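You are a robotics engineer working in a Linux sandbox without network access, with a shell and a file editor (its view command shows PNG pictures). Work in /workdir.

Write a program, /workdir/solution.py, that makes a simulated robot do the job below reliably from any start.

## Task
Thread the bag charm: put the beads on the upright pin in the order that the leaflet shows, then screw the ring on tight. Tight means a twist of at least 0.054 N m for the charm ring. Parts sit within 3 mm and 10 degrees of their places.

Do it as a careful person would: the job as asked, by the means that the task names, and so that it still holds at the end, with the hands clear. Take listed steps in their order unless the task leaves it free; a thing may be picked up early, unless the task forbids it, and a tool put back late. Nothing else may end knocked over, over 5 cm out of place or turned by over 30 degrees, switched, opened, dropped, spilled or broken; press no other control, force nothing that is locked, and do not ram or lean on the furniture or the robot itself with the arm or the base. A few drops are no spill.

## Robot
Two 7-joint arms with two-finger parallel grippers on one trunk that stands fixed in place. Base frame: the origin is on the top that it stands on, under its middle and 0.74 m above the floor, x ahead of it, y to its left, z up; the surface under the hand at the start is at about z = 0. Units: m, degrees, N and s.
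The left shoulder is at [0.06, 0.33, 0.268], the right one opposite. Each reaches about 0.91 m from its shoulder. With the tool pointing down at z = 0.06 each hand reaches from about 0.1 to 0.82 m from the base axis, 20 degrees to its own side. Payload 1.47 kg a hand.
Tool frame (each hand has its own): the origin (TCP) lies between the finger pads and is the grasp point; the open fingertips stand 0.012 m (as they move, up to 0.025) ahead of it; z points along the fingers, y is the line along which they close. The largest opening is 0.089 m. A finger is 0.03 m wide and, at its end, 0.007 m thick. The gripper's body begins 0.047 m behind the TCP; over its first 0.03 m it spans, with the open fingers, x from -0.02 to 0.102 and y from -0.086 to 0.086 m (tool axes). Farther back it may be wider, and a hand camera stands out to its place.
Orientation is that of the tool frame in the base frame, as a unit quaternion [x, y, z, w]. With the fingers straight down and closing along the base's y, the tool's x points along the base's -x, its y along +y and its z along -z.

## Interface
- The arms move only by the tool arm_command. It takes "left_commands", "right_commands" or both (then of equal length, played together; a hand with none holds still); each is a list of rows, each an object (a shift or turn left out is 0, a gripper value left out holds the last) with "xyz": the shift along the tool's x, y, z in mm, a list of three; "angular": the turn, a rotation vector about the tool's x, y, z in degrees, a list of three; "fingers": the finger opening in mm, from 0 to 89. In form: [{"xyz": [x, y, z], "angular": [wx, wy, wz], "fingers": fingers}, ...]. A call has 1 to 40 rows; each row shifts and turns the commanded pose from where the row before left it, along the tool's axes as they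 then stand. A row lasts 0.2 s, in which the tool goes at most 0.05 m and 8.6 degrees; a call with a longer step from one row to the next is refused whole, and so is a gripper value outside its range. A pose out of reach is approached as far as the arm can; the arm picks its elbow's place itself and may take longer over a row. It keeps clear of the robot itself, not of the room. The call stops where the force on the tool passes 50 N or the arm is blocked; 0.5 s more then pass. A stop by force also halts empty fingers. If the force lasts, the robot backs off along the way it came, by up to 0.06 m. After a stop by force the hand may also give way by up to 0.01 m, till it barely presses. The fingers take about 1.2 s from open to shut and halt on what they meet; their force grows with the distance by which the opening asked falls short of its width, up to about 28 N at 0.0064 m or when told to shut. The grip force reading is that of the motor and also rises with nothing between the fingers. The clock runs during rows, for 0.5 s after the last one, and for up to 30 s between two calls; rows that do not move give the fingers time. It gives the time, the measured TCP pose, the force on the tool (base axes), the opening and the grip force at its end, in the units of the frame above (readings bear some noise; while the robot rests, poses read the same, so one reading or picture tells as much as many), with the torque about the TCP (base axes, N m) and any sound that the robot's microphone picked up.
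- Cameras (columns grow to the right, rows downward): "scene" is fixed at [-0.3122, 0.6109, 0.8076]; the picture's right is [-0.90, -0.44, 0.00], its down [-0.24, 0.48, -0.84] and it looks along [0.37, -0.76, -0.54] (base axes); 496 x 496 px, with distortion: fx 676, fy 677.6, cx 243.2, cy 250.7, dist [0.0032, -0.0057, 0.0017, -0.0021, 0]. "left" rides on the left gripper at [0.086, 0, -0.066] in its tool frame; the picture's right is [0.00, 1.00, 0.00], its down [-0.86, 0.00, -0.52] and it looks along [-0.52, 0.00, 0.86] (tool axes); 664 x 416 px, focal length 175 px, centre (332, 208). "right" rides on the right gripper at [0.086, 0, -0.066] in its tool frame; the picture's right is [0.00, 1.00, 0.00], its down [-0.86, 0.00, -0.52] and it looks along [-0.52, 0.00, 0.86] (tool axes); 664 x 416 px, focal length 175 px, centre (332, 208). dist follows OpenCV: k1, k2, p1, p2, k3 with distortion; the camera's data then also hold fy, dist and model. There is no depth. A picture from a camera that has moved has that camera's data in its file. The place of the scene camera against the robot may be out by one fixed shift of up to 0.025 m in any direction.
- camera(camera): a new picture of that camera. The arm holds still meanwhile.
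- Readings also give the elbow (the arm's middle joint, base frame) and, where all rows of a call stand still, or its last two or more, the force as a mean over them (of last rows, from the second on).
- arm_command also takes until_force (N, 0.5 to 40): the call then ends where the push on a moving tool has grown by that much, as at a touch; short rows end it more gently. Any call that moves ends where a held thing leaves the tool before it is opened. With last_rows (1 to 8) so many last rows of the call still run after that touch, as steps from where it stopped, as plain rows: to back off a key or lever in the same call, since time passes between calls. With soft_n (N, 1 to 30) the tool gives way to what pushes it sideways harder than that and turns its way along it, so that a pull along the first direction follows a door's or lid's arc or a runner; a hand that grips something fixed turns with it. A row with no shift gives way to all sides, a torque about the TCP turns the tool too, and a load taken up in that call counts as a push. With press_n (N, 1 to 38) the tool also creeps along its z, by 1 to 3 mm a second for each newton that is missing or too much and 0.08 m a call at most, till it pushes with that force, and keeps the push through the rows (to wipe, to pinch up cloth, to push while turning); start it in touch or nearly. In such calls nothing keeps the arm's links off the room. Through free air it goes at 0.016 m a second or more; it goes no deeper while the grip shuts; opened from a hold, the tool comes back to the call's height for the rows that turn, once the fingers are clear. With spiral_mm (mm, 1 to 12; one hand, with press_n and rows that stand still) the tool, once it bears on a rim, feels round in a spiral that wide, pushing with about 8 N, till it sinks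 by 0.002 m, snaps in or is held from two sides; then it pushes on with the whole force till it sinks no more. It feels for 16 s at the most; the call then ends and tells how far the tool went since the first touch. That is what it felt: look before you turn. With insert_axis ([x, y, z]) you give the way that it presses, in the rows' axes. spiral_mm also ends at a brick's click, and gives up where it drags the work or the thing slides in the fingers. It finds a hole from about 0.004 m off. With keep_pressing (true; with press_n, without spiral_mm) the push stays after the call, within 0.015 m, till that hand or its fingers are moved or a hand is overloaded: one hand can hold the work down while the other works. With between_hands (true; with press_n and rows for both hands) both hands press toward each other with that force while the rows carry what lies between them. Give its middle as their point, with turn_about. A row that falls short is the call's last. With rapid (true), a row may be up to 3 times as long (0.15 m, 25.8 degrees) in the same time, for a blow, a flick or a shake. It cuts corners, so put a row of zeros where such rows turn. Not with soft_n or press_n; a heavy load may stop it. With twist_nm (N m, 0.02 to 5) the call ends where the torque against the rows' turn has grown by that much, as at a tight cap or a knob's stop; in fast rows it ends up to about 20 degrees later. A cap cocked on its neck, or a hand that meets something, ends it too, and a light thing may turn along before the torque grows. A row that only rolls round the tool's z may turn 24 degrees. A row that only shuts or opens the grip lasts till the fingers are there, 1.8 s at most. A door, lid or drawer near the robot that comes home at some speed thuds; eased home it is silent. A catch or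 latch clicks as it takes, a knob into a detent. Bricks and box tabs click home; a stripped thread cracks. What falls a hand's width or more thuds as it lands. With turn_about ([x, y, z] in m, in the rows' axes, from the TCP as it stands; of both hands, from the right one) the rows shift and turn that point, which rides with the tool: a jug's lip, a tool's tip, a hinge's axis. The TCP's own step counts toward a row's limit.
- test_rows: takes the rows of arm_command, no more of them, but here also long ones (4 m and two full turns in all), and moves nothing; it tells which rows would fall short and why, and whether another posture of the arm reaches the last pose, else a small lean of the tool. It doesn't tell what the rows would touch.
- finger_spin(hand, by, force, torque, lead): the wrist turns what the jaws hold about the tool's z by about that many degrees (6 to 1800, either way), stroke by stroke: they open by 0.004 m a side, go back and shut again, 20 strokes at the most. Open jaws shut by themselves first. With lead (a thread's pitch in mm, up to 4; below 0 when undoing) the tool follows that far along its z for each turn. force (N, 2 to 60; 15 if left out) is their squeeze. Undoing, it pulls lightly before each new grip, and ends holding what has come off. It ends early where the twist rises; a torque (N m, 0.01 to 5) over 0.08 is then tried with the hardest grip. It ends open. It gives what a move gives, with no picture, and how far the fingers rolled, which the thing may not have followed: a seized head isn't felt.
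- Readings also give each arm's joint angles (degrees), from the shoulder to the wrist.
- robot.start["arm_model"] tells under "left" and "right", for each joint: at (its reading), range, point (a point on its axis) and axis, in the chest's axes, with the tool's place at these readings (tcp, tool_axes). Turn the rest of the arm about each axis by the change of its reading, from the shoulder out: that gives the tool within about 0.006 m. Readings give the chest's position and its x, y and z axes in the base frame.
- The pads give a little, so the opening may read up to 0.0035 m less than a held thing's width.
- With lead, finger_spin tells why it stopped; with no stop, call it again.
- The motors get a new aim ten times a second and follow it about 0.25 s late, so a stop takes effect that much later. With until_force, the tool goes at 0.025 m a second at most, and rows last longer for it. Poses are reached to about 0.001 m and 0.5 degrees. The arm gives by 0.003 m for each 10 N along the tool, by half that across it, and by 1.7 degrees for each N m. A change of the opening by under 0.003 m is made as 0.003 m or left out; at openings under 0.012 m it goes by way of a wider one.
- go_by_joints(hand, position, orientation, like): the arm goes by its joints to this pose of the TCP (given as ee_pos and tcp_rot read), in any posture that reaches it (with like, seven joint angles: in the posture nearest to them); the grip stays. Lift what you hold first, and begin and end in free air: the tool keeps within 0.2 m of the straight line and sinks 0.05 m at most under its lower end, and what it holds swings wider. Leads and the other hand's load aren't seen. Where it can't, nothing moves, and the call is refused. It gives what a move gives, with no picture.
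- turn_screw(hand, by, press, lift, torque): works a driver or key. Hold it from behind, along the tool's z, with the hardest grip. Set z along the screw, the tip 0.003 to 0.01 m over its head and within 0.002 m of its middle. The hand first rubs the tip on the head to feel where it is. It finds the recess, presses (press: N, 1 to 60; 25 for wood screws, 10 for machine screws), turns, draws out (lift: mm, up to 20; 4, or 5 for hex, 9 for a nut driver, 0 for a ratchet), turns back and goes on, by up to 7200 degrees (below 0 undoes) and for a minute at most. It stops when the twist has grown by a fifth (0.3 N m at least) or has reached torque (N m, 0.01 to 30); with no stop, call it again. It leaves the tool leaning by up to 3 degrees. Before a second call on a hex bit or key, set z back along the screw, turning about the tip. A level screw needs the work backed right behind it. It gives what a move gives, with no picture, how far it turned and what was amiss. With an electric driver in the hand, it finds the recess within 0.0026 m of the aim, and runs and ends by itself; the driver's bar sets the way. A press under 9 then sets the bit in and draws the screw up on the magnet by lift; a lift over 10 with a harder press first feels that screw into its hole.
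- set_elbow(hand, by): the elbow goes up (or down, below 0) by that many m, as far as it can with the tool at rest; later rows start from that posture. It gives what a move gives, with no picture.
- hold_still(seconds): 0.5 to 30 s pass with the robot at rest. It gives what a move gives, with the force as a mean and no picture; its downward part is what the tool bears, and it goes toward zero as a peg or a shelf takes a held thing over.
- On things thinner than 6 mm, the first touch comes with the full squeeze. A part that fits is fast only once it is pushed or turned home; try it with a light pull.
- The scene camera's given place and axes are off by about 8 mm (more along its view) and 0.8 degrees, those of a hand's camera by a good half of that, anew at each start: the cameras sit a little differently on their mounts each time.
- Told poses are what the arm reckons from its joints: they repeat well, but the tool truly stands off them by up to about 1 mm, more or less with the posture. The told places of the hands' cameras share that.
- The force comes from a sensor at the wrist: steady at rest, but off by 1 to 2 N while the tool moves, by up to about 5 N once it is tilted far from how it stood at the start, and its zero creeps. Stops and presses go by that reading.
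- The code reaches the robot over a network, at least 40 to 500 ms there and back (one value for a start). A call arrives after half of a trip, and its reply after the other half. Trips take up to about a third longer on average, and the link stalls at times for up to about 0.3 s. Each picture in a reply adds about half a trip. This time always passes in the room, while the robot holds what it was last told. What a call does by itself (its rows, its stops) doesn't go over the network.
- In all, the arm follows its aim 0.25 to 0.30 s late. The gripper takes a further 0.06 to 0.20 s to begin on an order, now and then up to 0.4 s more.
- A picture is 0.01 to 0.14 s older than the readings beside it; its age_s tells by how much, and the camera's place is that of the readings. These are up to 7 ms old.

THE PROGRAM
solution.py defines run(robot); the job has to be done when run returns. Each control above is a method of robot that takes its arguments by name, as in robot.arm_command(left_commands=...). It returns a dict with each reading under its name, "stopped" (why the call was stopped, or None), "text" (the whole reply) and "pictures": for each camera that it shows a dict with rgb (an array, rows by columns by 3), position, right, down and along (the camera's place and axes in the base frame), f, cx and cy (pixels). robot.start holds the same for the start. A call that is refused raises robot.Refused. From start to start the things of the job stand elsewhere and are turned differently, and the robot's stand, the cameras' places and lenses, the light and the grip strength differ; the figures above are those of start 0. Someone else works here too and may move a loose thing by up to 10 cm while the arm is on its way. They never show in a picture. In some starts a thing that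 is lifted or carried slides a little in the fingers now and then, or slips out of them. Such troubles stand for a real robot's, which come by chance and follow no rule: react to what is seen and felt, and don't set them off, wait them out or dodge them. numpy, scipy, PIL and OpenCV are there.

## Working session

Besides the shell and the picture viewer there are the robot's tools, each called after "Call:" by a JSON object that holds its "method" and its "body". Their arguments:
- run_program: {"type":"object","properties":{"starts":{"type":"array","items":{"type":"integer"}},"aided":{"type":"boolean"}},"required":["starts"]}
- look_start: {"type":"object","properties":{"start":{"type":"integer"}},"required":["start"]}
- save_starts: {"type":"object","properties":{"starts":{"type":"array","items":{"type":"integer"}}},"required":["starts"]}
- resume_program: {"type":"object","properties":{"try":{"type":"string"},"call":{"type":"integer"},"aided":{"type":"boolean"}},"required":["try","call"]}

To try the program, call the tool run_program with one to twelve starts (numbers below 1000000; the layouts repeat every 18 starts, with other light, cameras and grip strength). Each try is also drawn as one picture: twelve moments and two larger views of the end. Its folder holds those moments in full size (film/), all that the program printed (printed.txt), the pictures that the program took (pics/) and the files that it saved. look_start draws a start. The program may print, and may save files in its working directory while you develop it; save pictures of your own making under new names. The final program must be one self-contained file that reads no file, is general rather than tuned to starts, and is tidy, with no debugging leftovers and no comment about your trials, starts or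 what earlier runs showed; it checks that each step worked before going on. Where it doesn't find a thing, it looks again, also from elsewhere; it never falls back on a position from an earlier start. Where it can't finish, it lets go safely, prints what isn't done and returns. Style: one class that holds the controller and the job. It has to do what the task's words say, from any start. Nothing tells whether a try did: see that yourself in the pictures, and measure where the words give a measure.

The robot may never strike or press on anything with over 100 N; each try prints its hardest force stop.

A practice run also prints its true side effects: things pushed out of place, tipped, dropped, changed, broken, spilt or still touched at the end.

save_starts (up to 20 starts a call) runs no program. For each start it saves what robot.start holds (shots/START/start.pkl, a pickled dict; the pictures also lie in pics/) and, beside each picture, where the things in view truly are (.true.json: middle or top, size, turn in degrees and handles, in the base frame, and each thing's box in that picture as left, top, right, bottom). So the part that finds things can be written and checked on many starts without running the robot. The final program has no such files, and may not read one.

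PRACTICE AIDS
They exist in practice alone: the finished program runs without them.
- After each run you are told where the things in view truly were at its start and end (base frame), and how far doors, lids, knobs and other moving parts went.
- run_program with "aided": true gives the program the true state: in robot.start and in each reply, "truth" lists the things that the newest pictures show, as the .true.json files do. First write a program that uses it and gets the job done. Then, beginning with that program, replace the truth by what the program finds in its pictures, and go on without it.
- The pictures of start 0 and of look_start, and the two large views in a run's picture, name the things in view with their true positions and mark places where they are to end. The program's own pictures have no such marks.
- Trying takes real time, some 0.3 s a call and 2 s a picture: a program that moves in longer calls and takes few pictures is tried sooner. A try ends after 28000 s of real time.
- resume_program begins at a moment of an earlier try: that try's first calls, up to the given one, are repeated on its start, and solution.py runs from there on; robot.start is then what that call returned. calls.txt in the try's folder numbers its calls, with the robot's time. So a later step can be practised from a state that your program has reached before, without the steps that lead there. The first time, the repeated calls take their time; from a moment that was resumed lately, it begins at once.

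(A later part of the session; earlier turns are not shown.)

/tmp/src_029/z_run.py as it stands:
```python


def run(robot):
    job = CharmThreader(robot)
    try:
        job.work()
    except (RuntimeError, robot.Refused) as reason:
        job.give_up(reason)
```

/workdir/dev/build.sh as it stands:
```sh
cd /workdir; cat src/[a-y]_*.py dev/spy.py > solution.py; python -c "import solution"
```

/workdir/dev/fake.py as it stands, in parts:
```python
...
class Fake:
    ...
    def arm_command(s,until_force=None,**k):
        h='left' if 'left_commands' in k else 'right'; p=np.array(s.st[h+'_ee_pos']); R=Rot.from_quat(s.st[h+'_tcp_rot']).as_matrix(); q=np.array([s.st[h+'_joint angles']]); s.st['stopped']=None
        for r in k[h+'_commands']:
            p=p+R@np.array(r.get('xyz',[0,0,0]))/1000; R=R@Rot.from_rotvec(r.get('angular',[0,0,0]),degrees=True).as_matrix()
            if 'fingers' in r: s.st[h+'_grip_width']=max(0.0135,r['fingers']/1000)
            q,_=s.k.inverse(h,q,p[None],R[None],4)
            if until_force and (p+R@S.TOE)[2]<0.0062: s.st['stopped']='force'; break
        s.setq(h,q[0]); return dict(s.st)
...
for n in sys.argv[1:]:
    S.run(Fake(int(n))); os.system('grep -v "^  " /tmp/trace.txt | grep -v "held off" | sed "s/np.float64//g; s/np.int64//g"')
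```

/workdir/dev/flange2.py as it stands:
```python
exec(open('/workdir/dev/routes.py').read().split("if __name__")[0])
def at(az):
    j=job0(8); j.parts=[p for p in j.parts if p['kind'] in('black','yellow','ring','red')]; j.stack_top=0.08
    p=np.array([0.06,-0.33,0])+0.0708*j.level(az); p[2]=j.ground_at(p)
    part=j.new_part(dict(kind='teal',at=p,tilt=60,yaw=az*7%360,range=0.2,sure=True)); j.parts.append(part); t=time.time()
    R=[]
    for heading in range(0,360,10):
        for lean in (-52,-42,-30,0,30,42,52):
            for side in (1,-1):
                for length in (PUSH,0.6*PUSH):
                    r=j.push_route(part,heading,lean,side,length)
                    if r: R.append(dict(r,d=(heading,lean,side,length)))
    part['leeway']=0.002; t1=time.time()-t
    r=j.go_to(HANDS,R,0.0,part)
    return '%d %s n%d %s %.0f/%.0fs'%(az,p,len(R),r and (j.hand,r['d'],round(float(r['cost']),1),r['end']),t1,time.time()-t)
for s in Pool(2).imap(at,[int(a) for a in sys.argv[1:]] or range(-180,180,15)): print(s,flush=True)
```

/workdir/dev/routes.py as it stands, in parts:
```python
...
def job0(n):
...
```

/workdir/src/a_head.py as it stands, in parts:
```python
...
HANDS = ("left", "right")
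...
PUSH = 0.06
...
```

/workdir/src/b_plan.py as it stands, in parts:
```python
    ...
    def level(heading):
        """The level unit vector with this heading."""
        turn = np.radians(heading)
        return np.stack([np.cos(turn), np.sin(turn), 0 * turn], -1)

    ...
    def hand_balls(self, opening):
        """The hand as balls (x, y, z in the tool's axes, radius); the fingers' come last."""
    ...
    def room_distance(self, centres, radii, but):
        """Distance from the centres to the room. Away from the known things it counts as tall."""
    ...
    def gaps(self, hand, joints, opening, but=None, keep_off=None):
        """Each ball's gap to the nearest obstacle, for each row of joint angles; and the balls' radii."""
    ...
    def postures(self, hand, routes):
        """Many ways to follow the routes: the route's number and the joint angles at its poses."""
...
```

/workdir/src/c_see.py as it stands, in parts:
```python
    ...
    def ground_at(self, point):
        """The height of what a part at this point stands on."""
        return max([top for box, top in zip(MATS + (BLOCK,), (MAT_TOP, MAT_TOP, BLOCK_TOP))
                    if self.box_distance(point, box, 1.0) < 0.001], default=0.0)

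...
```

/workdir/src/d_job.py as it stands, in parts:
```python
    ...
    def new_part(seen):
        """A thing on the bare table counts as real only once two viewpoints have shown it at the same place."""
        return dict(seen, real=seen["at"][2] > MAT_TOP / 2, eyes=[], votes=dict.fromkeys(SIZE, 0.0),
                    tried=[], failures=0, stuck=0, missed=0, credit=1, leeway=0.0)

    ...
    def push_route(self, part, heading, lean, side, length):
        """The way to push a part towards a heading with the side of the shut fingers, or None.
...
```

```bash
cd /workdir; cat src/d_job.py | head -420
```

```text
    # ------------------------------------------------------------------ looking round

    def staleness(self, place, reach):
        """How often a hand has already looked from about this place."""
        return sum(np.exp(-np.linalg.norm(place - other) / reach) for other in self.lookouts)

    def look_at(self, point, height=TRAVEL_Z):
        """Carry a camera to where it sees the point, from a new side each time; the view, or None."""
        around = point + min(0.05, height / 4) * self.level(np.arange(0, 360, 45))
        routes = []
        for side in np.arange(0, 360, 20) + self.random.uniform(0, 20):
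            toe = point * [1, 1, 0] - 0.13 * self.level(side) + height * UP
            hidden = 1 - self.in_sight(toe + 0.135 * UP, around).mean()
            averted = 1 - self.level(side) @ self.level(self.station[2] + 90)
            stale = self.staleness(toe, 0.05)
            routes += [{"poses": [self.stance(np.r_[toe[:2], z], side + turn) for z in (max(height, TRAVEL_Z), height)],
                        "cost": 3 * hidden + 0.4 * averted + 3 * stale + abs(turn) / 120}
                       for turn in ((0, 80, -80) if height < TRAVEL_Z else (0,))]
        route = self.go_to(HANDS, routes, OPENING)
        if route is None:
            return None
        self.move(route["poses"][1], step=0.01, until_force=5)
        self.lookouts.append(self.where())
        view = self.look()
        self.rise()
        return view

    def locate(self):
        """Find the station and its leaflet; gives the views that show them."""
        fresh = [self.develop(self.robot.start["pictures"][camera], camera) for camera in HANDS + ("scene",)]
        first = fresh[:2]
        for self.hand in HANDS:
            self.rise(SURVEY_Z)
            self.fingers(OPENING)
        for lookout in ((0.25, -0.3, 0), (0.4, 0.3, 0), (0.35, 0, 0), (0.2, -0.6, 0), (0.2, 0.6, 0), (0.55, 0, 0)):
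            self.station, quality = max(map(self.find_station, fresh), key=lambda found: found[1])
            close = []
            for _ in range(3 if quality > 0.35 else 0):
                close += filter(None, [self.look_at(self.pin * [1, 1, 0] + BLOCK_TOP * UP, SURVEY_Z)])
                if close:
                    self.station, quality = self.fit_station(close, [self.station, self.station + [0, 0, 180]], 0.015)
                    leaflet, clearness = self.find_leaflet(first + close)
                    if quality > 0.5 and clearness > 0.35:
                        self.leaflet = leaflet
                        return first + close
            fresh = [self.look_at(np.array(lookout), SURVEY_Z) or self.look()]
        raise RuntimeError("the pin and its leaflet were not found")

    def survey(self):
        """Look over the station and note the parts; gives the beads in the leaflet's order."""
        views = self.locate()
        mats = self.placed(np.array(MATS)[:, :3] * [1, 1, 0], self.station)[0]
        views += filter(None, [self.look_at(mat + MAT_TOP * UP) for mat in mats])
        self.station, _ = self.fit_station(views[len(HANDS):], self.station, 0.003)
        self.leaflet, _ = self.fit_leaflet(views, self.leaflet)
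        for view in views[len(HANDS):]:
            self.note_parts(view)
        order = []
        for panel in BEAD_PANELS:
            spot = self.panel_patches(panel)[0].mean((0, 1))
            for height in (TRAVEL_Z, 0.11, SURVEY_Z) * 3:
                if self.read_panel(views, panel):
                    break
                views += filter(None, [self.look_at(spot, max(height, spot[2] + 0.03))])
            order.append(self.read_panel(views, panel))
        if None in order:
            raise RuntimeError("the leaflet could not be read")
        return order

    @staticmethod
    def new_part(seen):
        """A thing on the bare table counts as real only once two viewpoints have shown it at the same place."""
        return dict(seen, real=seen["at"][2] > MAT_TOP / 2, eyes=[], votes=dict.fromkeys(SIZE, 0.0),
                    tried=[], failures=0, stuck=0, missed=0, credit=1, leeway=0.0)

    def note_parts(self, view):
        """Bring the list of loose parts up to date with a view; gives those that it shows.

        A black bead is easily missed on a mat, so it takes several views to strike one off.
        """
        shown, rest = [], self.parts
        for seen in self.find_parts(view, view["position"] + 0.06 * self.level(self.heading())):
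            apart = [np.linalg.norm(part["at"] - seen["at"]) + 0.006 * (part["kind"] != seen["kind"]) for part in rest]
            part = rest.pop(np.argmin(apart)) if min(apart, default=1) < 0.016 else self.new_part(seen)
            part["votes"][seen["kind"]] += (seen["lead"] + 0.003) / seen["range"] ** 4
            part["kind"] = max(SIZE, key=part["votes"].get)
            moved = np.linalg.norm(part["at"] - seen["at"]) > 0.025 * seen["range"]
            part["eyes"] = [view["position"]] + part["eyes"] * (not moved)
            part["real"] |= np.ptp(part["eyes"], axis=0)[:2].max() > 0.06
            if part["tilt"] and not (moved or seen["sure"]):
                seen.update({key: part[key] for key in ("tilt", "yaw", "sure")})
            better = seen["range"] < part["range"] + 0.02 or part["tilt"] and seen["range"] < FAIR_RANGE
            if part["kind"] == seen["kind"] and (moved or better):
                part.update(seen)
            part["credit"] = min(part["credit"] + 1, 6) if part["kind"] == "black" else 1
            shown.append(part)
        for part in rest:
            part["credit"] -= self.plain_to_see(view, part["at"])
        self.parts = shown + [part for part in rest if part["credit"] > 0]
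        return shown

    def plain_to_see(self, view, place):
        """True if the view is near enough to a place, and free enough, to show a part there for sure."""
        offset = view["position"] - place
        return np.linalg.norm(offset) < min(0.4, 1.2 * offset[2]) and self.shows(view, place, 0.018)

    def search(self):
        """Look at the place nearest to the last loss, or to the pin, that the search has not seen yet."""
        if not self.unseen:
            x, y, dx, dy = BENCH
            grid = np.mgrid[x - dx:x + dx:0.03, y - dy:y + dy:0.03, MAT_TOP:MAT_TOP:1j].reshape(3, -1).T
            places, origin = self.placed(grid, self.station)[0], self.pin if self.lost_at is None else self.lost_at
            places = places[(self.leaflet_distance(places, self.leaflet) > 0)
                            & (self.post_distance(places, self.robot_posts())[1].min(1) > 0)]
            self.unseen = sorted(places, key=lambda place: np.linalg.norm(place - origin))
        place = self.unseen[0]
        self.unseen = [other for other in self.unseen if np.linalg.norm(other - place) > 0.05]
        view = self.inspect(place)
        self.unseen = [other for other in self.unseen if not self.plain_to_see(view, other)]

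    def inspect(self, place):
        """Look at a place from as near as is safe and note the parts; gives the view."""
        view = self.look_at(place, 0.11) or self.look_at(place) or self.look_at(place, SURVEY_Z) or self.look()
        self.note_parts(view)
        return view

    def count_miss(self, part, missed):
        """Strike a part off once it has been looked for in vain three times in a row."""
        part["missed"] = missed * (part["missed"] + 1)
        self.parts = [other for other in self.parts if other["missed"] < 3]

    def choose(self, kind):
        """A loose part of this kind, from left to right along the mats. Searches while too few are known."""
        for looks in itertools.count():
            parts = [part for part in self.parts if part["kind"] == kind and part["real"]]
            promising = sum(part["failures"] % 4 < 3 for part in parts)
            if promising >= self.needed.count(kind) or looks >= (4 if parts else 80):
                break
            doubtful = [part for part in self.parts if part["kind"] == kind and not part["real"]]
            if doubtful and looks % 2:
                part = max(doubtful, key=lambda part: part["likeness"] + 0.05 * (part["sure"] - part["missed"]))
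                self.inspect(part["at"])
                self.count_miss(part, not part["real"])
            else:
                self.search()
        if not parts:
            raise RuntimeError(f"no {kind} part is to be seen")
        return min(parts, key=lambda part: part["failures"] // 3 + (part["at"][2] < MAT_TOP / 2)
                   + part["at"] @ self.level(self.station[2]))

    def forget_doubtful(self):
        self.parts, self.unseen = [part for part in self.parts if part["real"]], []

    # ------------------------------------------------------------------ picking

    def pedestal_gap(self, pose, opening):
        """Distance from the fingers' edges to the nearer pedestal."""
        edges = np.meshgrid([-0.015, 0.015], np.outer([1, -1], opening / 2 + np.array([0, 0.007])),
                            self.finger_reach(opening) - np.arange(0, 0.04, 0.002))
        points = pose[0] + np.reshape(edges, (3, -1)).T @ pose[1].T
        return self.post_distance(points, self.pedestal_posts(HOUSING))[0].min()

    def stud_gap(self, pose, opening, ground):
        """How far fingers that shut in this pose stay from the mats' pegs and edges."""
        rim = np.clip(2 * self.level(np.arange(0, 360, 2)), -1, 1)
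        edges = [rim * [dx, dy, 0] + [x, y, MAT_TOP] for x, y, dx, dy in MATS if ground < MAT_TOP / 2]
        x, y, z = ((self.placed(np.vstack([PEGS, *edges]), self.station)[0] - pose[0]) @ pose[1]).T
        gaps = [abs(x) - 0.015, z - TOE[2], abs(y) - min(opening, 0.05) / 2 - 0.0075, 0.0065 - abs(y)]
        return np.max(gaps, 0).min() - 0.0025

    def movable(self, part):
        """True if the part may be set aside to make way for another."""
        return (part["real"] and part["kind"] in self.needed and part["failures"] < 5
                and all(part is not other for other in self.waiting))

    def ground_route(self, part, grip, least=OPENING):
        """The way down to a pose that has the fingers round a part on the ground, or None.

        The robot moves its fingers no nearer than 10 mm to a pedestal. Beside one, they come
        in wide and shut past it.
        """
        (place, tool), others = grip, [other for other in self.parts if other is not part]
        widths = np.r_[np.arange(least, WIDEST - 0.003, 0.005), WIDEST]
        margin = BODY_MARGIN - part["leeway"] / 4
        opening = next((width for width in widths if self.pedestal_gap(grip, width) > margin), None)
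        passing = opening and min(self.pedestal_gap(grip, width) for width in np.linspace(0.014, opening, 5))
        if not opening or passing < 0.0012:
            return None
        balls = np.vstack([self.hand_balls(width) for width in np.arange(opening, 0.012, -0.008)])
        centres, radii = place + balls[:, :3] @ tool.T, balls[:, 3]
        posts = np.vstack([self.pin_posts(), self.pedestal_posts(FLANGE)])
        fixed = [self.stud_gap(grip, opening, part["at"][2]), passing - 0.004,
                 (self.box_distance(centres, BLOCK, BLOCK_TOP) - radii).min() - 0.002,
                 (self.leaflet_distance(centres, self.leaflet) - radii).min(),
                 (self.post_distance(centres, posts)[0].min(1) - radii).min()]
        loose = [(self.post_distance(centres, self.part_posts(other))[0].min(1) - radii).min() for other in others]
        costs = 3 * np.logaddexp(0, -np.array(loose + fixed) / 0.0016)
        blocking = [i for i, other in enumerate(others) if loose[i] < 0 and self.movable(other)]
        costs[blocking] = DETOUR + costs[blocking] / 10
        hover = place - 0.06 * tool[:, 2]
        return {"poses": [(hover + (TRAVEL_Z - 0.05) * UP, tool), (hover, tool), grip], "opening": opening,
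                "in_the_way": [others[i] for i in blocking],
                "cost": costs.sum() + max(20 * (opening - OPENING), 200 * (OPENING - opening))}

    def setting_costs(self, kind, middle, axis):
        """For each of the leans, how badly a part with this middle and axis in the hand is set down upright."""
        up = np.column_stack([np.sin(np.radians(LEANS)), 0 * LEANS, -np.cos(np.radians(LEANS))])
        tilt = np.degrees(np.arccos(np.clip(up @ axis if kind == "ring" else abs(up @ axis), -1, 1)))
        fall = np.maximum(up @ (middle - TOE), up @ (middle - TOE * [-1, 1, 1])) - self.middle_height(kind)
        return (tilt / 15) ** 2 + (np.maximum(fall, 0) / 0.003) ** 2

    def pick_route(self, part, heading, lean, aside):
        """The best way to take a part at this heading and lean, more or less far ahead of the toe; or None.

        With the hand `aside` of the part, one finger sweeps it to the other.
        """
        kind, tilt, routes = part["kind"], part["tilt"], []
        period = 180 if kind == "ring" else 90 if kind in SQUARE or kind == "gold" and tilt else 1
        askew = abs(self.wrap(heading - part["yaw"], period))
        axis = np.sin(np.radians(tilt)) * self.level(part["yaw"]) + np.cos(np.radians(tilt)) * UP
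        side, slope = np.copysign(1, lean), np.tan(np.radians(max(abs(lean), 1)))
        aheads = np.linspace(0.0045 * (1 - slope) / (1 + slope), min(0.0055 / slope, 0.024), 6 * (askew <= 30))
        foot = part["at"] + aside * self.level(heading + 90)
        for ahead, least in itertools.product(aheads, [OPENING + 2 * abs(aside)] + [NARROW] * (aside == 0)):
            toe = foot - side * ahead * self.level(heading) + (TOE_LIFT - ahead * slope / 6) * UP
            place, tool = self.stance(toe, heading, lean, TOE * [side, 1, 1])
            route = self.ground_route(part, (place, tool), least)
            if route:
                route.update(heading=heading, lean=lean, aside=aside, ready=lean == LEAN and not (tilt or aside),
                             axis=axis @ tool, middle=(foot + self.middle_height(kind, tilt) * UP - place) @ tool)
                route["cost"] += (ahead * slope / 0.003) ** 2 + (askew / 14) ** 2 + abs(aside) / 0.005
                route["cost"] += self.staleness(route["poses"][1][0] + tool @ TOE, 0.015)
                route["cost"] += 3 * sum(abs(self.wrap(heading - each)) < 12 for each in part["tried"])
                if not route["ready"]:
                    setting = self.setting_costs(kind, route["middle"], route["axis"]).min()
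                    route["cost"] += DETOUR + min(3 * np.sqrt(setting), 8)
                routes.append(route)
        return min(routes, key=lambda route: route["cost"], default=None)

    def go_over(self, part):
        """Bring a hand over the part; gives the route down to it.

        Only a hard case is tried at every lean, and at last from aside and with leeway to brush things.
        """
        utmost = min(17 + 7 * part["stuck"], 45)
        for leans, step, asides, leeway, limit in (([LEAN], 5, [0], 0, DETOUR), (LEANS, 10, [0], 0, 17),
                                                   (LEANS, 10, [0, -0.01, 0.01, -0.02, 0.02], 0.008, utmost)):
            part["leeway"] = leeway
            routes = [self.pick_route(part, part["yaw"] + turn, lean, aside)
                      for lean in leans for turn in range(0, 360, step) for aside in asides]
            routes = [route for route in routes if route and route["cost"] < limit]
            route = self.go_to(self.threaders, routes, OPENING, part)
            if route:
                return route
        return None

    def reach_down(self, route):
        """Bring the fingers down a route till they touch the ground; True unless they met something sooner."""
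        hover, (place, tool) = route["poses"][1:3]
        self.move(hover, (place - 0.03 * tool[:, 2], tool), until_force=6)
        if not self.now["stopped"]:
            self.move((place, tool), step=0.003, until_force=4)
        if np.linalg.norm(self.pose()[0] - place) > 0.004:
            return False
        self.feel_down(0.014)
        return True

    def stand_by(self, part, route):
        """From touching the ground, bring the fingers to the route's grip; True if they got there."""
        place, tool = route["poses"][2]
        corners = np.array([(x, 0, self.finger_reach(self.reading("grip_width"))) for x in (-0.015, 0.015)])
        raised = min(self.where(corner)[2] for corner in corners) - part["at"][2]
        goal = place + (raised if abs(raised) < 0.002 else 0.0) * UP
        goal[2] = max(goal[2], self.pose()[0][2] + 0.0005)
        return self.settle(goal, tool, -tool[:, 2]) < 0.0015

    def back_out(self):
        """Take the hand up from the ground: off any peg, and out from under the pedestal if it is there."""
        place, tool = self.pose()
        if self.pedestal_gap((place + 0.03 * UP, tool), 0.013) < 0.013:
            nearest = min(self.pedestal_posts(FLANGE)[:, :2], key=lambda post: np.linalg.norm(post - place[:2]))
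            outward = self.level(self.bearing(place[:2] - nearest))
            lift = 0.005 * UP + 0.001 * outward
            if self.pedestal_gap((place + lift, tool), self.reading("grip_width")) > 0.002:
                self.shift(lift, step=0.003)
            self.shift(0.003 * UP + 0.016 * outward, step=0.005)
        else:
            self.shift(0.03 * UP, step=0.005)
        self.shift(-0.04 * tool[:, 2], step=0.008)
        self.rise()

    def sliding_distance(self, points, part):
        """Distance to what is in the way of things that slide on the part's ground."""
        pegs = [(x, y, 0.002, -1, z) for x, y, z in self.placed(PEGS, self.station)[0]]
        posts, _ = self.post_distance(points, np.vstack([pegs, self.robot_posts(), self.posts(part)]))
        boxes = [(BLOCK, BLOCK_TOP)] + [(mat, MAT_TOP) for mat in MATS]
        steps = [self.box_distance(points, box, top) for box, top in boxes if top > part["at"][2] + 0.003]
        return np.min([posts.min(-1), self.leaflet_distance(points, self.leaflet), *steps], 0)

    def push_route(self, part, heading, lean, side, length):
        """The way to push a part towards a heading with the side of the shut fingers, or None.

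        The hand leans across that heading, so that the fingers lie flat enough to reach under a pedestal's housing.
        """
        ahead, across, (_, tool) = *self.level(heading + np.array([0, 90])), self.stance(part["at"], heading + 90, lean)
        tool = tool @ Rotation.from_euler("z", 90 * side, degrees=True).as_matrix()
        tip = part["at"] + (TOE_LIFT + 0.007 * abs(tool[2, 1])) * UP + 0.001 * np.sign(lean) * across
        places = tip - tool[:, 2] * self.finger_reach(0.0) + np.outer(np.linspace(-0.028, length - 0.023, 7), ahead)
        path = part["at"] + 0.004 * UP + np.outer(np.linspace(0.01, length, 9), ahead)
        balls, room = self.hand_balls(0.0), self.sliding_distance(path, part)
        gap = (self.sliding_distance(places[:, None] + balls[:, :3] @ tool.T, part) - balls[:, 3]).min()
        if min(gap + 0.002, room.min() - 0.006, *(self.pedestal_gap((at, tool), 0.0) - BODY_MARGIN for at in places)) < 0:
            return None
        hover = places[0] - 0.06 * tool[:, 2]
        return {"poses": [(place, tool) for place in (hover + (TRAVEL_Z - 0.05) * UP, hover, places[0], places[-1])],
                "end": part["at"] + length * ahead, "cost": 3 * np.logaddexp(0, -gap / 0.0016) + 0.1 / room[-1]}

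    def push_free(self, part):
        """Push a part out of a corner, to where it has more room."""
        routes = [self.push_route(part, heading, lean, side, length) for heading in range(0, 360, 10)
                  for lean in (-52, -42, -30, 0, 30, 42, 52) for side in (1, -1) for length in (PUSH, 0.6 * PUSH)]
        part["leeway"] = 0.002
        route = self.go_to(HANDS, list(filter(None, routes)), 0.0, part)
        if route is None:
            return
        if self.reach_down(route):
            push = route["poses"][3][0] - route["poses"][2][0]
            self.shift(TOE_LIFT * UP)
            self.shift(push, step=0.002, until_force=5)
            part.update(at=route["end"], range=1.0, sure=False, tried=[])
        self.note_loss()
        self.inspect(part["at"])

    def pick(self, part):
        """Take the part and lift it; True if it is in the hand."""
        for _ in range(5):
            if part["tilt"] and not part["sure"]:
                self.note_parts(self.look_at(part["at"] + MAP_LIFT * UP, part["at"][2] + 0.025) or self.look())
        planned = self.go_over(part)
        if planned is None:
            part.update(failures=part["failures"] + 1, stuck=part["stuck"] + 1)
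            self.inspect(part["at"])
            self.push_free(part)
            return False
        if planned["in_the_way"]:
            self.waiting.append(part)
            if self.pick(planned["in_the_way"][0]):
                self.put_down()
            return False
        kind, expected = part["kind"], part["at"]
        self.fingers(planned["opening"])
        self.move(planned["poses"][1], until_force=6)
        there = any(part is each for each in self.note_parts(self.look())) and part["kind"] == kind
        route = self.pick_route(part, planned["heading"], planned["lean"], planned["aside"])
        part["failures"] += 1
        self.count_miss(part, not there)
        if not (there and np.linalg.norm(part["at"] - expected) < 0.01 and route and not route["in_the_way"]
                and route["cost"] < planned["cost"] + part["failures"] ** 2):
            self.lookouts.append(self.where())
            self.rise()
            return False
        part.update(tried=part["tried"] + [route["heading"]], sure=False)
        self.fingers(route["opening"])
        if self.reach_down(route) and self.stand_by(part, route):
            self.fingers(0)
            width = SIZE[kind][int(kind == "gold" and abs(route["axis"][1]) > 0.8)]
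            if self.grips(width, exactly=route["ready"]):
                self.parts = [other for other in self.parts if other is not part]
                self.held = dict(route, kind=kind, width=width)
            else:
                self.fingers(route["opening"])
        self.back_out()
        return self.held is not None

    def free_spots(self):
        """The roomiest places on the mats, one on each half of either mat."""
        pegs = [(x, y, 0.0, 0.0, 0.0) for x, y, _ in self.placed(PEGS, self.station)[0]]
        posts = np.vstack([pegs, self.robot_posts() + [0, 0, 0.035, 0, 0]]
                          + [self.part_posts(part) + [0, 0, 0.004, 0, 0] for part in self.parts])
        for x, y, dx, dy in MATS:
            for half in (1, -1):
                grid = np.mgrid[x - dx + 0.015:x + dx - 0.015:13j, y:y + half * (dy - 0.015):12j, MAT_TOP:MAT_TOP:1j]
                spots = self.placed(grid.reshape(3, -1).T, self.station)[0]
                yield spots[self.post_distance(spots, posts)[1].min(1).argmax()]

    def put_down(self):
        """Set the held part down on a mat, as upright as can be, where there is room to take it again."""
        kind, middle, routes = self.held["kind"], self.held["middle"], []
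        costs = self.setting_costs(kind, middle, self.held["axis"])
        for spot in self.free_spots():
            part = self.new_part({"kind": kind, "tilt": 0, "yaw": 0, "at": spot, "range": 1.0, "sure": False})
            for i, heading in itertools.product(np.argsort(costs)[:3], range(0, 360, 20)):
                route = self.ground_route(part, self.stance(spot + 0.009 * UP, heading, LEANS[i], middle))
                if route and not route["in_the_way"]:
                    routes.append(dict(route, cost=route["cost"] + costs[i], part=dict(part, yaw=heading)))
        for last in (False, False, True):
            route = self.go_to([self.hand], routes, OPENING)
            if route is None:
                self.feel_down(self.where()[2], step=0.003)
                break
            if self.reach_down(route) or last:
                self.parts.append(route["part"])
                break
            self.back_out()
            for other in routes:
                other["cost"] += 5 * (other["part"]["at"] is route["part"]["at"])
        self.release()
        self.back_out()

    # ------------------------------------------------------------------ threading

    def thread_routes(self, kind):
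        """Poses from which to sight the pin, and then over and down it, for each heading."""
        routes = []
        for turn in range(0, 360, 10):
            heading = self.station[2] + turn
            ahead, left = self.level(heading), self.level(heading + 90)
            spots = [(0.05, 0.035, TRAVEL_Z), (0.05, 0.035, 0.11), (0.05, -0.035, 0.11),
                     (0, 0, PIN_TOP + 0.025), (0, 0, min(self.stack_top + 0.012, PIN_TOP))]
```

```bash
cd /workdir; cat src/d_job.py | tail -n +421; cat src/z_run.py; cat dev/routes.py
```

```text
            poses = [self.stance(self.pin * [1, 1, 0] - back * ahead + side * left + z * UP, heading)
                     for back, side, z in spots]
            if kind == "ring":
                poses.append(self.stance(self.pin, heading - FIRST_TURN))
            askew = abs(self.wrap(turn, 90)) if kind in SQUARE else 0
            routes.append({"poses": poses, "heading": heading, "cost": min(askew, 15) / 4})
        return routes

    @property
    def foot(self):
        """The middle of the held part's lower face, in the tool's axes."""
        return self.held["middle"] - self.middle_height(self.held["kind"]) * self.held["axis"]

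    def sight(self, route):
        """Look at the pin from two sides and place the held part afresh; gives the pin's tip."""
        aheads, likeness, lines = np.arange(-50, 61), 0.0, []
        for pose in route["poses"][1:3]:
            self.move(pose)
            view = self.look()
            likeness += self.held_likeness(view, aheads)
            lines.append(self.pin_offset(view))
        forward = self.level(route["heading"]) @ self.pose()[1]
        slides = STRIP_STEP * aheads - (self.held["middle"] - TOE) @ forward
        self.held["middle"] += slides[np.argmax(likeness * np.exp(-(slides / 0.012) ** 2))] * forward
        across, offsets, _ = zip(*lines)
        return self.pin + np.linalg.lstsq(across, offsets, rcond=None)[0]

    def caught(self):
        """Tug the held part forth and back; True if the pin holds it both ways."""
        start, ends = self.pose(), []
        for way in (1, -1):
            self.move((start[0] + way * 0.013 * self.level(self.heading()), start[1]), step=0.0007, until_force=2.5)
            if not self.now["stopped"]:
                return False
            ends.append(self.pose()[0])
        return self.move((np.mean(ends, 0), start[1]), step=0.001)

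    def thread(self):
        """Put the held part over the pin's tip; True once it is on."""
        route = self.go_to([self.hand], self.thread_routes(self.held["kind"]), OPENING)
        if route is None:
            return False
        tip, heading = self.sight(route), route["heading"]
        self.rise(PIN_TOP + 0.02)
        self.move(self.stance(tip + 0.015 * UP, heading, held=self.foot))
        for aim in np.vstack([tip, tip + 0.0017 * self.level(heading + np.array([0, 180, 60, 240, 120, 300]))]):
            self.settle(*self.stance(aim + 0.005 * UP, heading, held=self.foot), UP)
            self.feel_down(0.014)
            if self.where(self.foot)[2] < PIN_TOP - (0.002 if self.held["kind"] == "ring" else 0.005):
                if self.caught():
                    self.station[:2] += 0.4 * (aim - self.pin)[:2]
                    return True
                break
            self.shift(0.005 * UP)
        self.rise()
        return False

    def lower_bead(self):
        """Carry the bead down the pin, onto the stack."""
        self.feel_down(max(0.0, self.where(self.foot)[2] - self.stack_top - 0.005), step=0.004)
        self.feel_down(0.01)

    def meet_on_pin(self, kind):
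        """Shut the fingers round the pin where a part of this kind comes to rest; True if it is there."""
        if np.linalg.norm((self.where() - self.pin)[:2]) > 0.02:
            return False
        seat = PIN_TOP - 0.002 if kind == "ring" else self.stack_top + 0.002
        self.move(*[self.stance(np.r_[self.pin[:2], z], self.heading()) for z in (self.where()[2], seat)],
                  step=0.004, until_force=4)
        return self.fingers(0.008) > 0.011

    # ------------------------------------------------------------------ the ring

    def loop_stance(self, heading, lean, over=0.0):
        """The pose that grips the loop of the ring on the pin."""
        held = LOOP_GRIP - [0.009 * (lean == LEAN), 0, 0]
        return self.stance(self.pin * [1, 1, 0] + (LOOP_Z + over) * UP, heading, lean, held)

    def screw_routes(self, headings, sweep):
        """Strokes about the pin from these headings, with the hand as upright as there is room for."""
        turns = [(0, 0.05), (sweep, 0.05)] + [(turn, 0.0) for turn in np.linspace(sweep, 0, 4)]
        return [{"heading": heading, "lean": lean, "sweep": sweep, "cost": abs(lean) / 25,
                 "poses": [self.loop_stance(heading - turn, lean, over) for turn, over in turns]}
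                for lean in (0, -10, -18, -26, LEAN) for heading in headings]

    def twist(self):
        """The torque on the hand about the pin."""
        return (self.reading("torque") + np.cross(self.pose()[0] - self.pin, self.reading("contact_force")))[2]

    def turn_to(self, heading, lean, step, **options):
        """Turn the hand about the pin, by `step` degrees a row."""
        turn = self.wrap(heading - self.heading())
        headings = heading - np.linspace(turn, 0, 2 + int(abs(turn) / step))[1:]
        return self.move(*[self.loop_stance(each, lean) for each in headings], **options)

    def turn_by(self, turn, **options):
        """Turn the hand, as it stands, clockwise about the pin."""
        place, tool = self.pose()
        spins = Rotation.from_rotvec(np.outer(np.linspace(0, -turn, 3 + int(turn / 2))[1:], UP), degrees=True)
        poses = [(self.pin + spin @ (place - self.pin), spin @ tool) for spin in spins.as_matrix()]
        return self.move(*poses, **options)

    def start_ring(self):
        """Start the ring on its thread and pinch its loop round to the hand's heading; True if it stands."""
        self.held = None
        self.turn_by(FIRST_TURN, until_force=8)
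        self.release()
        self.shift(0.012 * UP, step=0.003)
        width = self.fingers(0)
        self.fingers(OPENING)
        return 0.002 < width < 0.008

    def stroke(self, route, enough):
        """Grip the loop, turn it to the route's end or till it resists with `enough`, and let go.

        Gives the heading of the loop's plane, and the twist that it bore at rest.
        """
        free = self.twist()
        if self.fingers(0) < LOOP_WIRE / 2:
            raise RuntimeError("the ring does not stand on the pin")
        self.turn_to(route["heading"] - route["sweep"], route["lean"], route["sweep"] / 36, twist_nm=enough + 0.025)
        for _ in range(4 if self.now["stopped"] else 0):
            if self.twist() - free < enough + 0.015:
                self.turn_by(0.8)
        edgewise = np.clip((self.reading("grip_width") - LOOP_WIRE) / (LOOP_WIDTH - LOOP_WIRE), 0, 1)
        yaw, twist = self.heading() - np.degrees(np.arcsin(edgewise)), self.twist()
        self.fingers(LOOP_OPENING)
        return yaw, twist - self.twist()

    def screw(self, yaw):
        """Screw the ring down by quarter turns, gripping its loop by the faces and the edges in turn.

        Only the faces bear the last, hard part. `yaw` is the heading of the loop's plane.
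        """
        route, snug = None, False
        for _ in range(60):
            turn = route and (route["heading"] - yaw + 8) % 90 - 8
            if route is None or turn > route["sweep"] - 5:
                self.rise(PIN_TOP + 0.06)
                routes = self.screw_routes((yaw, yaw + 180), 30) if snug else self.screw_routes(range(0, 360, 15), 90)
                route = self.go_to(HANDS, routes, LOOP_OPENING)
                if route is None:
                    raise RuntimeError("there is no room to turn the ring")
                turn = (route["heading"] - yaw + 8) % 90 - 8
                self.move(self.loop_stance(route["heading"] - turn, route["lean"], 0.05))
                self.move(self.loop_stance(route["heading"] - turn, route["lean"]), step=0.005, until_force=5)
            self.turn_to(route["heading"] - turn, route["lean"], 5.5)
            yaw, twist = self.stroke(route, TIGHT if snug else SNUG)
            if twist > TIGHT:
                return twist
            if snug != (twist > SNUG):
                route, snug = None, not snug
        raise RuntimeError("the ring does not get tight")

    # ------------------------------------------------------------------ the job

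    def deliver(self, kind):
        """Try once to bring a part of this kind onto the pin; True if the fingers are shut on it there."""
        self.waiting = []
        try:
            if not self.pick(self.choose(kind)):
                return False
            if not (self.held["ready"] and (self.thread() or self.thread())):
                self.put_down()
                return False
            if kind == "ring":
                return True
            self.lower_bead()
        except InterruptedError:
            pass
        self.release()
        if self.meet_on_pin(kind):
            return True
        self.note_loss()
        return False

    def note_loss(self):
        """Take the empty hand away, and have the next search start from where it was."""
        self.lost_at = self.where()
        self.forget_doubtful()
        self.release()
        self.back_out()

    def put_on(self, kind):
        """Put a part of this kind on the pin, and leave the open hand just over it."""
        self.forget_doubtful()
        for _ in range(40):
            if not self.deliver(kind):
                continue
            if kind != "ring":
                self.release()
                self.shift(0.01 * UP, step=0.004)
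                self.stack_top += SIZE[kind][1]
                return
            if self.start_ring():
                return
            self.note_loss()
        raise RuntimeError(f"the {kind} part could not be put on the pin")

    def work(self):
        self.needed = self.survey() + ["ring"]
        self.threaders = [hand for hand in HANDS if self.plans(hand, self.thread_routes("white"), OPENING)]
        while self.needed:
            self.put_on(self.needed[0])
            self.needed.pop(0)
            self.rise()
        twist = self.screw(self.heading())
        self.rise(PIN_TOP + 0.11)
        print(f"Done: the beads are on the pin, and the ring bore a twist of {twist:.2f} N m.")

    def give_up(self, reason):
        """Say what is left to do, let go of what is held, and take the hand clear."""
        undone = "the whole job" if self.stack_top == COLLAR_TOP else ", ".join(self.needed + ["tightening the ring"])
        print(f"Not done: {undone}. Reason: {reason}.")
        with contextlib.suppress(InterruptedError, self.robot.Refused):
            if self.held:
                self.rise()
                self.put_down()
        with contextlib.suppress(self.robot.Refused):
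            self.release()
            self.rise(PIN_TOP + 0.11)


def run(robot):
    job = CharmThreader(robot)
    try:
        job.work()
    except Exception as reason:
        job.give_up(reason)
exec(open('/workdir/dev/lib.py').read())
from multiprocessing import Pool
ORDER=['gold','teal','white','pink','purple','white','red','gold','ring']
class Kin(R0):
    class Refused(Exception): pass
    def go_by_joints(s,hand,position,orientation,like):
        return {'stopped':None,hand+'_joint angles':like,hand+'_ee_pos':position,hand+'_tcp_rot':orientation}
def job0(n):
    j=CharmThreader(Kin(n)); T=truth0(n); j.station=station0(n).astype(float); j.leaflet=leaf_truth(T); j.needed=ORDER
    if j.leaflet is None: j.leaflet=np.array({0:[0.321,-0.29,-90],3:[0.308,-0.21,-71]}.get(n,[0.30,-0.22,-90]))
    j.parts=[j.new_part(dict(kind=t['kind'],yaw=t['yaw'],tilt=0,sure=True,at=np.r_[t['at'][:2],j.ground_at(t['at'])])) for t in tparts(T)]
    if len(j.parts)<11:
        for k,p in (('black',(-0.1,-0.02)),('yellow',(0.15,-0.02))): j.parts.append(j.new_part(dict(kind=k,yaw=0,tilt=0,at=j.placed(np.array([*p,MAT_TOP]),j.station)[0])))
    for h in HANDS: j.now[h+'_grip_width']=OPENING
    j.hand='left'
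    return j
def desc(j,p,r,t):
    return '%s(%d,%d) '%(p['kind'][:2],*(p['at'][:2]*1000))+('%s h%d l%d o%d c%.1f %s'%(j.hand[0],r['heading']%360,r['lean'],r['opening']*1000,r['cost'],[o['kind'] for o in r['in_the_way']] or '') if r else 'NONE')+' %.0fs'%(time.time()-t)
def one(n):
    j=job0(n); out=[]
    j.threaders=[hand for hand in HANDS if j.plans(hand,j.thread_routes("white"),OPENING)]
    for k in ORDER:
        if not any(p['kind']==k for p in j.parts): continue
        j.search=lambda:None; p=j.choose(k); t=time.time(); r=j.go_over(p)
        if not r or r['cost']>2: out.append(desc(j,p,r,t))
        if r and r['in_the_way']:
            q=r['in_the_way'][0]; t=time.time(); out.append('>'+desc(j,q,j.go_over(q),t))
        j.parts=[q for q in j.parts if q is not p]
        if not j.go_to([j.hand],j.thread_routes(k),OPENING): out.append('NOTHREAD')
        j.stack_top+=SIZE[k][1]
    return '%d %s '%(n,[h[0] for h in j.threaders])+' | '.join(out)
if __name__=='__main__':
    for s in Pool(2).imap(one,[int(a) for a in sys.argv[1:]] or range(18)): print(s,flush=True)
```

```bash
cd /workdir; export OMP_NUM_THREADS=1 OPENBLAS_NUM_THREADS=1
python - <<'E'
p='dev/routes.py'; s=open(p).read()
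s=s.replace("def job0(n):","    def arm_command(s,**k):\n        h='left' if 'left_commands' in k else 'right'\n        return {'stopped':None,h+'_grip_width':k[h+'_commands'][0]['fingers']/1000}\ndef job0(n):")
open(p,'w').write(s)
E
sh dev/build.sh; cd dev; time python flange2.py
```

```text
-180 [-0.011 -0.33   0.   ] n0 None 1/1s
-165 [-0.008 -0.348  0.   ] n0 None 1/1s
-150 [-0.001 -0.365  0.   ] n0 None 1/1s
-135 [ 0.01 -0.38  0.  ] n12 ('right', (140, -52, 1, 0.06), 3.4, array([-0.036, -0.341,  0.   ])) 1/2s
-120 [ 0.025 -0.391  0.   ] n32 ('right', (160, -52, 1, 0.06), 3.4, array([-0.032, -0.371,  0.   ])) 1/2s
-105 [ 0.042 -0.398  0.   ] n34 ('right', (170, -52, 1, 0.06), 3.9, array([-0.017, -0.388,  0.   ])) 1/2s
-90 [ 0.06  -0.401  0.   ] n0 None 1/1s
-75 [ 0.078 -0.398  0.   ] n0 None 1/1s
-60 [ 0.095 -0.391  0.006] n0 None 1/1s
-45 [ 0.11  -0.38   0.006] n0 None 1/1s
-30 [ 0.121 -0.365  0.   ] n0 None 1/1s
-15 [ 0.128 -0.348  0.   ] n0 None 1/1s
0 [ 0.131 -0.33   0.   ] n0 None 1/1s
15 [ 0.128 -0.312  0.   ] n0 None 1/1s
30 [ 0.121 -0.295  0.   ] n0 None 1/1s
45 [ 0.11 -0.28  0.  ] n2 None 1/1s
60 [ 0.095 -0.269  0.   ] n15 ('left', (150, 42, 1, 0.06), 4.1, array([ 0.043, -0.239,  0.   ])) 1/2s
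75 [ 0.078 -0.262  0.   ] n38 ('right', (160, 42, -1, 0.06), 3.8, array([ 0.022, -0.241,  0.   ])) 1/2s
90 [ 0.06  -0.259  0.   ] n58 ('right', (170, 42, 1, 0.036), 5.8, array([ 0.025, -0.253,  0.   ])) 1/2s
105 [ 0.042 -0.262  0.   ] n44 None 1/2s
120 [ 0.025 -0.269  0.   ] n36 None 1/2s
135 [ 0.01 -0.28  0.  ] n12 ('right', (210, 52, -1, 0.06), 4.1, array([-0.042, -0.31 ,  0.   ])) 1/3s
150 [-0.001 -0.295  0.   ] n0 None 1/1s
165 [-0.008 -0.312  0.   ] n0 None 1/1s
real	0m21.428s
user	0m41.055s
sys	0m0.219s
```

```bash
cd /workdir/dev; export OMP_NUM_THREADS=1 OPENBLAS_NUM_THREADS=1
cat > /tmp/p1.py <<'E'
exec(open('/workdir/dev/routes.py').read().split("if __name__")[0])
import collections
for az in (105,120):
    j=job0(8); j.parts=[p for p in j.parts if p['kind'] in('black','yellow','ring','red')]; j.stack_top=0.08
    p=np.array([0.06,-0.33,0])+0.0708*j.level(az); p[2]=j.ground_at(p)
    part=j.new_part(dict(kind='teal',at=p,tilt=60,yaw=az*7%360,range=0.2,sure=True)); j.parts.append(part)
    R=[]
    for heading in range(0,360,10):
        for lean in (-52,-42,-30,0,30,42,52):
            for side in (1,-1):
                for length in (PUSH,0.6*PUSH):
                    r=j.push_route(part,heading,lean,side,length)
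                    if r: R.append(dict(r,d=(heading,lean,side,length)))
    part['leeway']=0.002
    balls=j.hand_balls(0.0)
    for r in R:
        g=np.array([j.room_distance(pl+balls[:,:3]@t.T,balls[:,3],part)-balls[:,3] for pl,t in r['poses']])
        o=''
        if g.min()>0:
            for h in HANDS:
                n,path=j.postures(h,[r])
                if len(n):
                    G,_=j.gaps(h,path.reshape(-1,7),0.0,part); G=G.reshape(len(n),4,-1); b=G.min((1,2)).argmax()
                    o+=' %s %.3f %s'%(h,G[b].min(),np.unravel_index(G[b].argmin(),G[b].shape))
                else: o+=' %s noIK'%h
        print(az,r['d'],round(r['cost'],1),'%.3f'%g.min(),[int(v) for v in np.unravel_index(g.argmin(),g.shape)],o.replace('np.int64',''))
E
python /tmp/p1.py
```

```text
105 (10, -52, 1, 0.06) 4.4 -0.018 [0, 0] 
105 (10, -52, 1, 0.036) 7.9 -0.018 [0, 0] 
105 (10, -52, -1, 0.06) 4.4 -0.018 [0, 0] 
105 (10, -52, -1, 0.036) 7.9 -0.018 [0, 0] 
105 (10, -42, 1, 0.06) 4.7 0.001 [2, 8]  left -0.076 ((3), (9)) right -0.052 ((1), (13))
105 (10, -42, 1, 0.036) 8.2 0.001 [2, 8]  left -0.089 ((3), (9)) right -0.052 ((1), (13))
105 (10, -42, -1, 0.06) 4.7 0.001 [2, 12]  left -0.052 ((0), (13)) right -0.052 ((1), (13))
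105 (10, -42, -1, 0.036) 8.2 0.001 [2, 12]  left -0.052 ((0), (13)) right -0.052 ((1), (13))
105 (20, -52, 1, 0.06) 3.7 -0.003 [3, 0] 
105 (20, -52, 1, 0.036) 5.7 0.002 [3, 0]  left -0.087 ((1), (11)) right -0.047 ((3), (13))
105 (20, -52, -1, 0.06) 3.7 -0.003 [3, 0] 
105 (20, -52, -1, 0.036) 5.7 0.002 [3, 0]  left -0.084 ((0), (12)) right -0.047 ((3), (13))
105 (20, -42, 1, 0.06) 4.0 -0.004 [2, 8] 
105 (20, -42, 1, 0.036) 6.0 -0.004 [2, 8] 
105 (20, -42, -1, 0.06) 4.0 -0.004 [2, 12] 
105 (20, -42, -1, 0.036) 6.0 -0.004 [2, 12] 
105 (30, -52, 1, 0.06) 6.1 -0.001 [3, 0] 
105 (30, -52, 1, 0.036) 5.6 0.001 [2, 16]  left -0.056 ((0), (12)) right -0.016 ((3), (13))
105 (30, -52, -1, 0.06) 6.1 -0.001 [3, 0] 
105 (30, -52, -1, 0.036) 5.6 0.001 [2, 33]  left -0.055 ((0), (12)) right -0.016 ((3), (13))
105 (180, 42, 1, 0.06) 4.7 -0.000 [2, 36] 
105 (180, 42, 1, 0.036) 6.4 -0.000 [2, 36] 
105 (180, 42, -1, 0.06) 4.7 -0.000 [2, 13] 
105 (180, 42, -1, 0.036) 6.4 -0.000 [2, 13] 
105 (180, 52, 1, 0.06) 4.0 -0.002 [3, 0] 
105 (180, 52, 1, 0.036) 5.6 0.001 [0, 0]  left -0.079 ((3), (9)) right -0.052 ((3), (13))
105 (180, 52, -1, 0.06) 4.0 -0.002 [3, 0] 
105 (180, 52, -1, 0.036) 5.6 0.001 [0, 0]  left -0.079 ((3), (8)) right -0.052 ((3), (13))
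105 (190, 42, 1, 0.06) 3.7 0.002 [3, 12]  left -0.057 ((0), (13)) right -0.057 ((1), (13))
105 (190, 42, 1, 0.036) 6.0 0.000 [3, 12]  left -0.057 ((0), (13)) right -0.057 ((1), (13))
105 (190, 42, -1, 0.06) 3.7 0.002 [3, 8]  left -0.058 ((0), (13)) right -0.057 ((1), (13))
105 (190, 42, -1, 0.036) 6.0 0.000 [3, 8]  left -0.058 ((0), (13)) right -0.057 ((1), (13))
105 (190, 52, 1, 0.06) 3.4 -0.021 [0, 0] 
105 (190, 52, 1, 0.036) 5.7 -0.021 [0, 0] 
105 (190, 52, -1, 0.06) 3.4 -0.021 [0, 0] 
105 (190, 52, -1, 0.036) 5.7 -0.021 [0, 0] 
105 (200, 42, 1, 0.06) 4.6 -0.003 [3, 12] 
105 (200, 42, 1, 0.036) 8.0 -0.003 [3, 12] 
105 (200, 42, -1, 0.06) 4.6 -0.003 [3, 8] 
105 (200, 42, -1, 0.036) 8.0 -0.003 [3, 8] 
105 (200, 52, 1, 0.06) 4.3 -0.026 [0, 0] 
105 (200, 52, 1, 0.036) 7.8 -0.026 [0, 0] 
105 (200, 52, -1, 0.06) 4.3 -0.026 [0, 0] 
105 (200, 52, -1, 0.036) 7.8 -0.026 [0, 0] 
120 (20, -52, 1, 0.06) 5.4 0.001 [3, 0]  left -0.082 ((1), (12)) right -0.050 ((3), (13))
120 (20, -52, 1, 0.036) 10.1 0.002 [3, 14]  left -0.082 ((0), (11)) right -0.032 ((3), (13))
120 (20, -52, -1, 0.06) 5.4 0.001 [3, 0]  left -0.073 ((0), (12)) right -0.050 ((3), (13))
120 (20, -52, -1, 0.036) 10.1 0.002 [3, 35]  left -0.073 ((0), (12)) right -0.032 ((3), (13))
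120 (20, -42, 1, 0.06) 5.8 -0.003 [2, 8] 
120 (20, -42, 1, 0.036) 10.6 -0.003 [2, 8] 
120 (20, -42, -1, 0.06) 5.8 -0.003 [2, 12] 
120 (20, -42, -1, 0.036) 10.6 -0.003 [2, 12] 
120 (30, -52, 1, 0.06) 3.8 0.003 [2, 8]  left -0.046 ((0), (10)) right -0.022 ((3), (13))
120 (30, -52, 1, 0.036) 6.5 0.003 [2, 8]  left -0.038 ((0), (12)) right 0.001 ((3), (13))
120 (30, -52, -1, 0.06) 3.8 0.003 [2, 12]  left -0.038 ((0), (12)) right -0.022 ((3), (13))
120 (30, -52, -1, 0.036) 6.5 0.003 [2, 12]  left -0.038 ((0), (12)) right 0.001 ((3), (13))
120 (40, -52, 1, 0.06) 4.7 -0.002 [2, 8] 
120 (40, -52, 1, 0.036) 5.3 -0.002 [2, 8] 
120 (40, -52, -1, 0.06) 4.7 -0.002 [2, 12] 
120 (40, -52, -1, 0.036) 5.3 -0.002 [2, 12] 
120 (190, 52, 1, 0.06) 5.8 -0.021 [0, 0] 
120 (190, 52, 1, 0.036) 7.1 -0.021 [0, 0] 
120 (190, 52, -1, 0.06) 5.8 -0.021 [0, 0] 
120 (190, 52, -1, 0.036) 7.1 -0.021 [0, 0] 
120 (200, 42, 1, 0.06) 3.8 -0.000 [3, 12] 
120 (200, 42, 1, 0.036) 5.7 -0.005 [3, 12] 
120 (200, 42, -1, 0.06) 3.8 -0.000 [3, 8] 
120 (200, 42, -1, 0.036) 5.7 -0.005 [3, 8] 
120 (200, 52, 1, 0.06) 3.4 -0.018 [0, 0] 
120 (200, 52, 1, 0.036) 5.3 -0.018 [0, 0] 
120 (200, 52, -1, 0.06) 3.4 -0.018 [0, 0] 
120 (200, 52, -1, 0.036) 5.3 -0.018 [0, 0] 
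120 (210, 52, 1, 0.06) 3.7 0.001 [1, 1]  left -0.079 ((1), (11)) right -0.015 ((0), (13))
120 (210, 52, 1, 0.036) 6.4 0.001 [1, 1]  left -0.081 ((1), (11)) right -0.015 ((0), (13))
120 (210, 52, -1, 0.06) 3.7 0.001 [1, 1]  left -0.078 ((1), (11)) right -0.015 ((1), (13))
120 (210, 52, -1, 0.036) 6.4 0.001 [1, 1]  left -0.078 ((2), (11)) right -0.015 ((0), (13))
120 (220, 52, 1, 0.06) 5.3 -0.001 [3, 12] 
120 (220, 52, 1, 0.036) 10.0 -0.000 [3, 12] 
120 (220, 52, -1, 0.06) 5.3 -0.001 [3, 8] 
120 (220, 52, -1, 0.036) 10.0 -0.000 [3, 8] 
```

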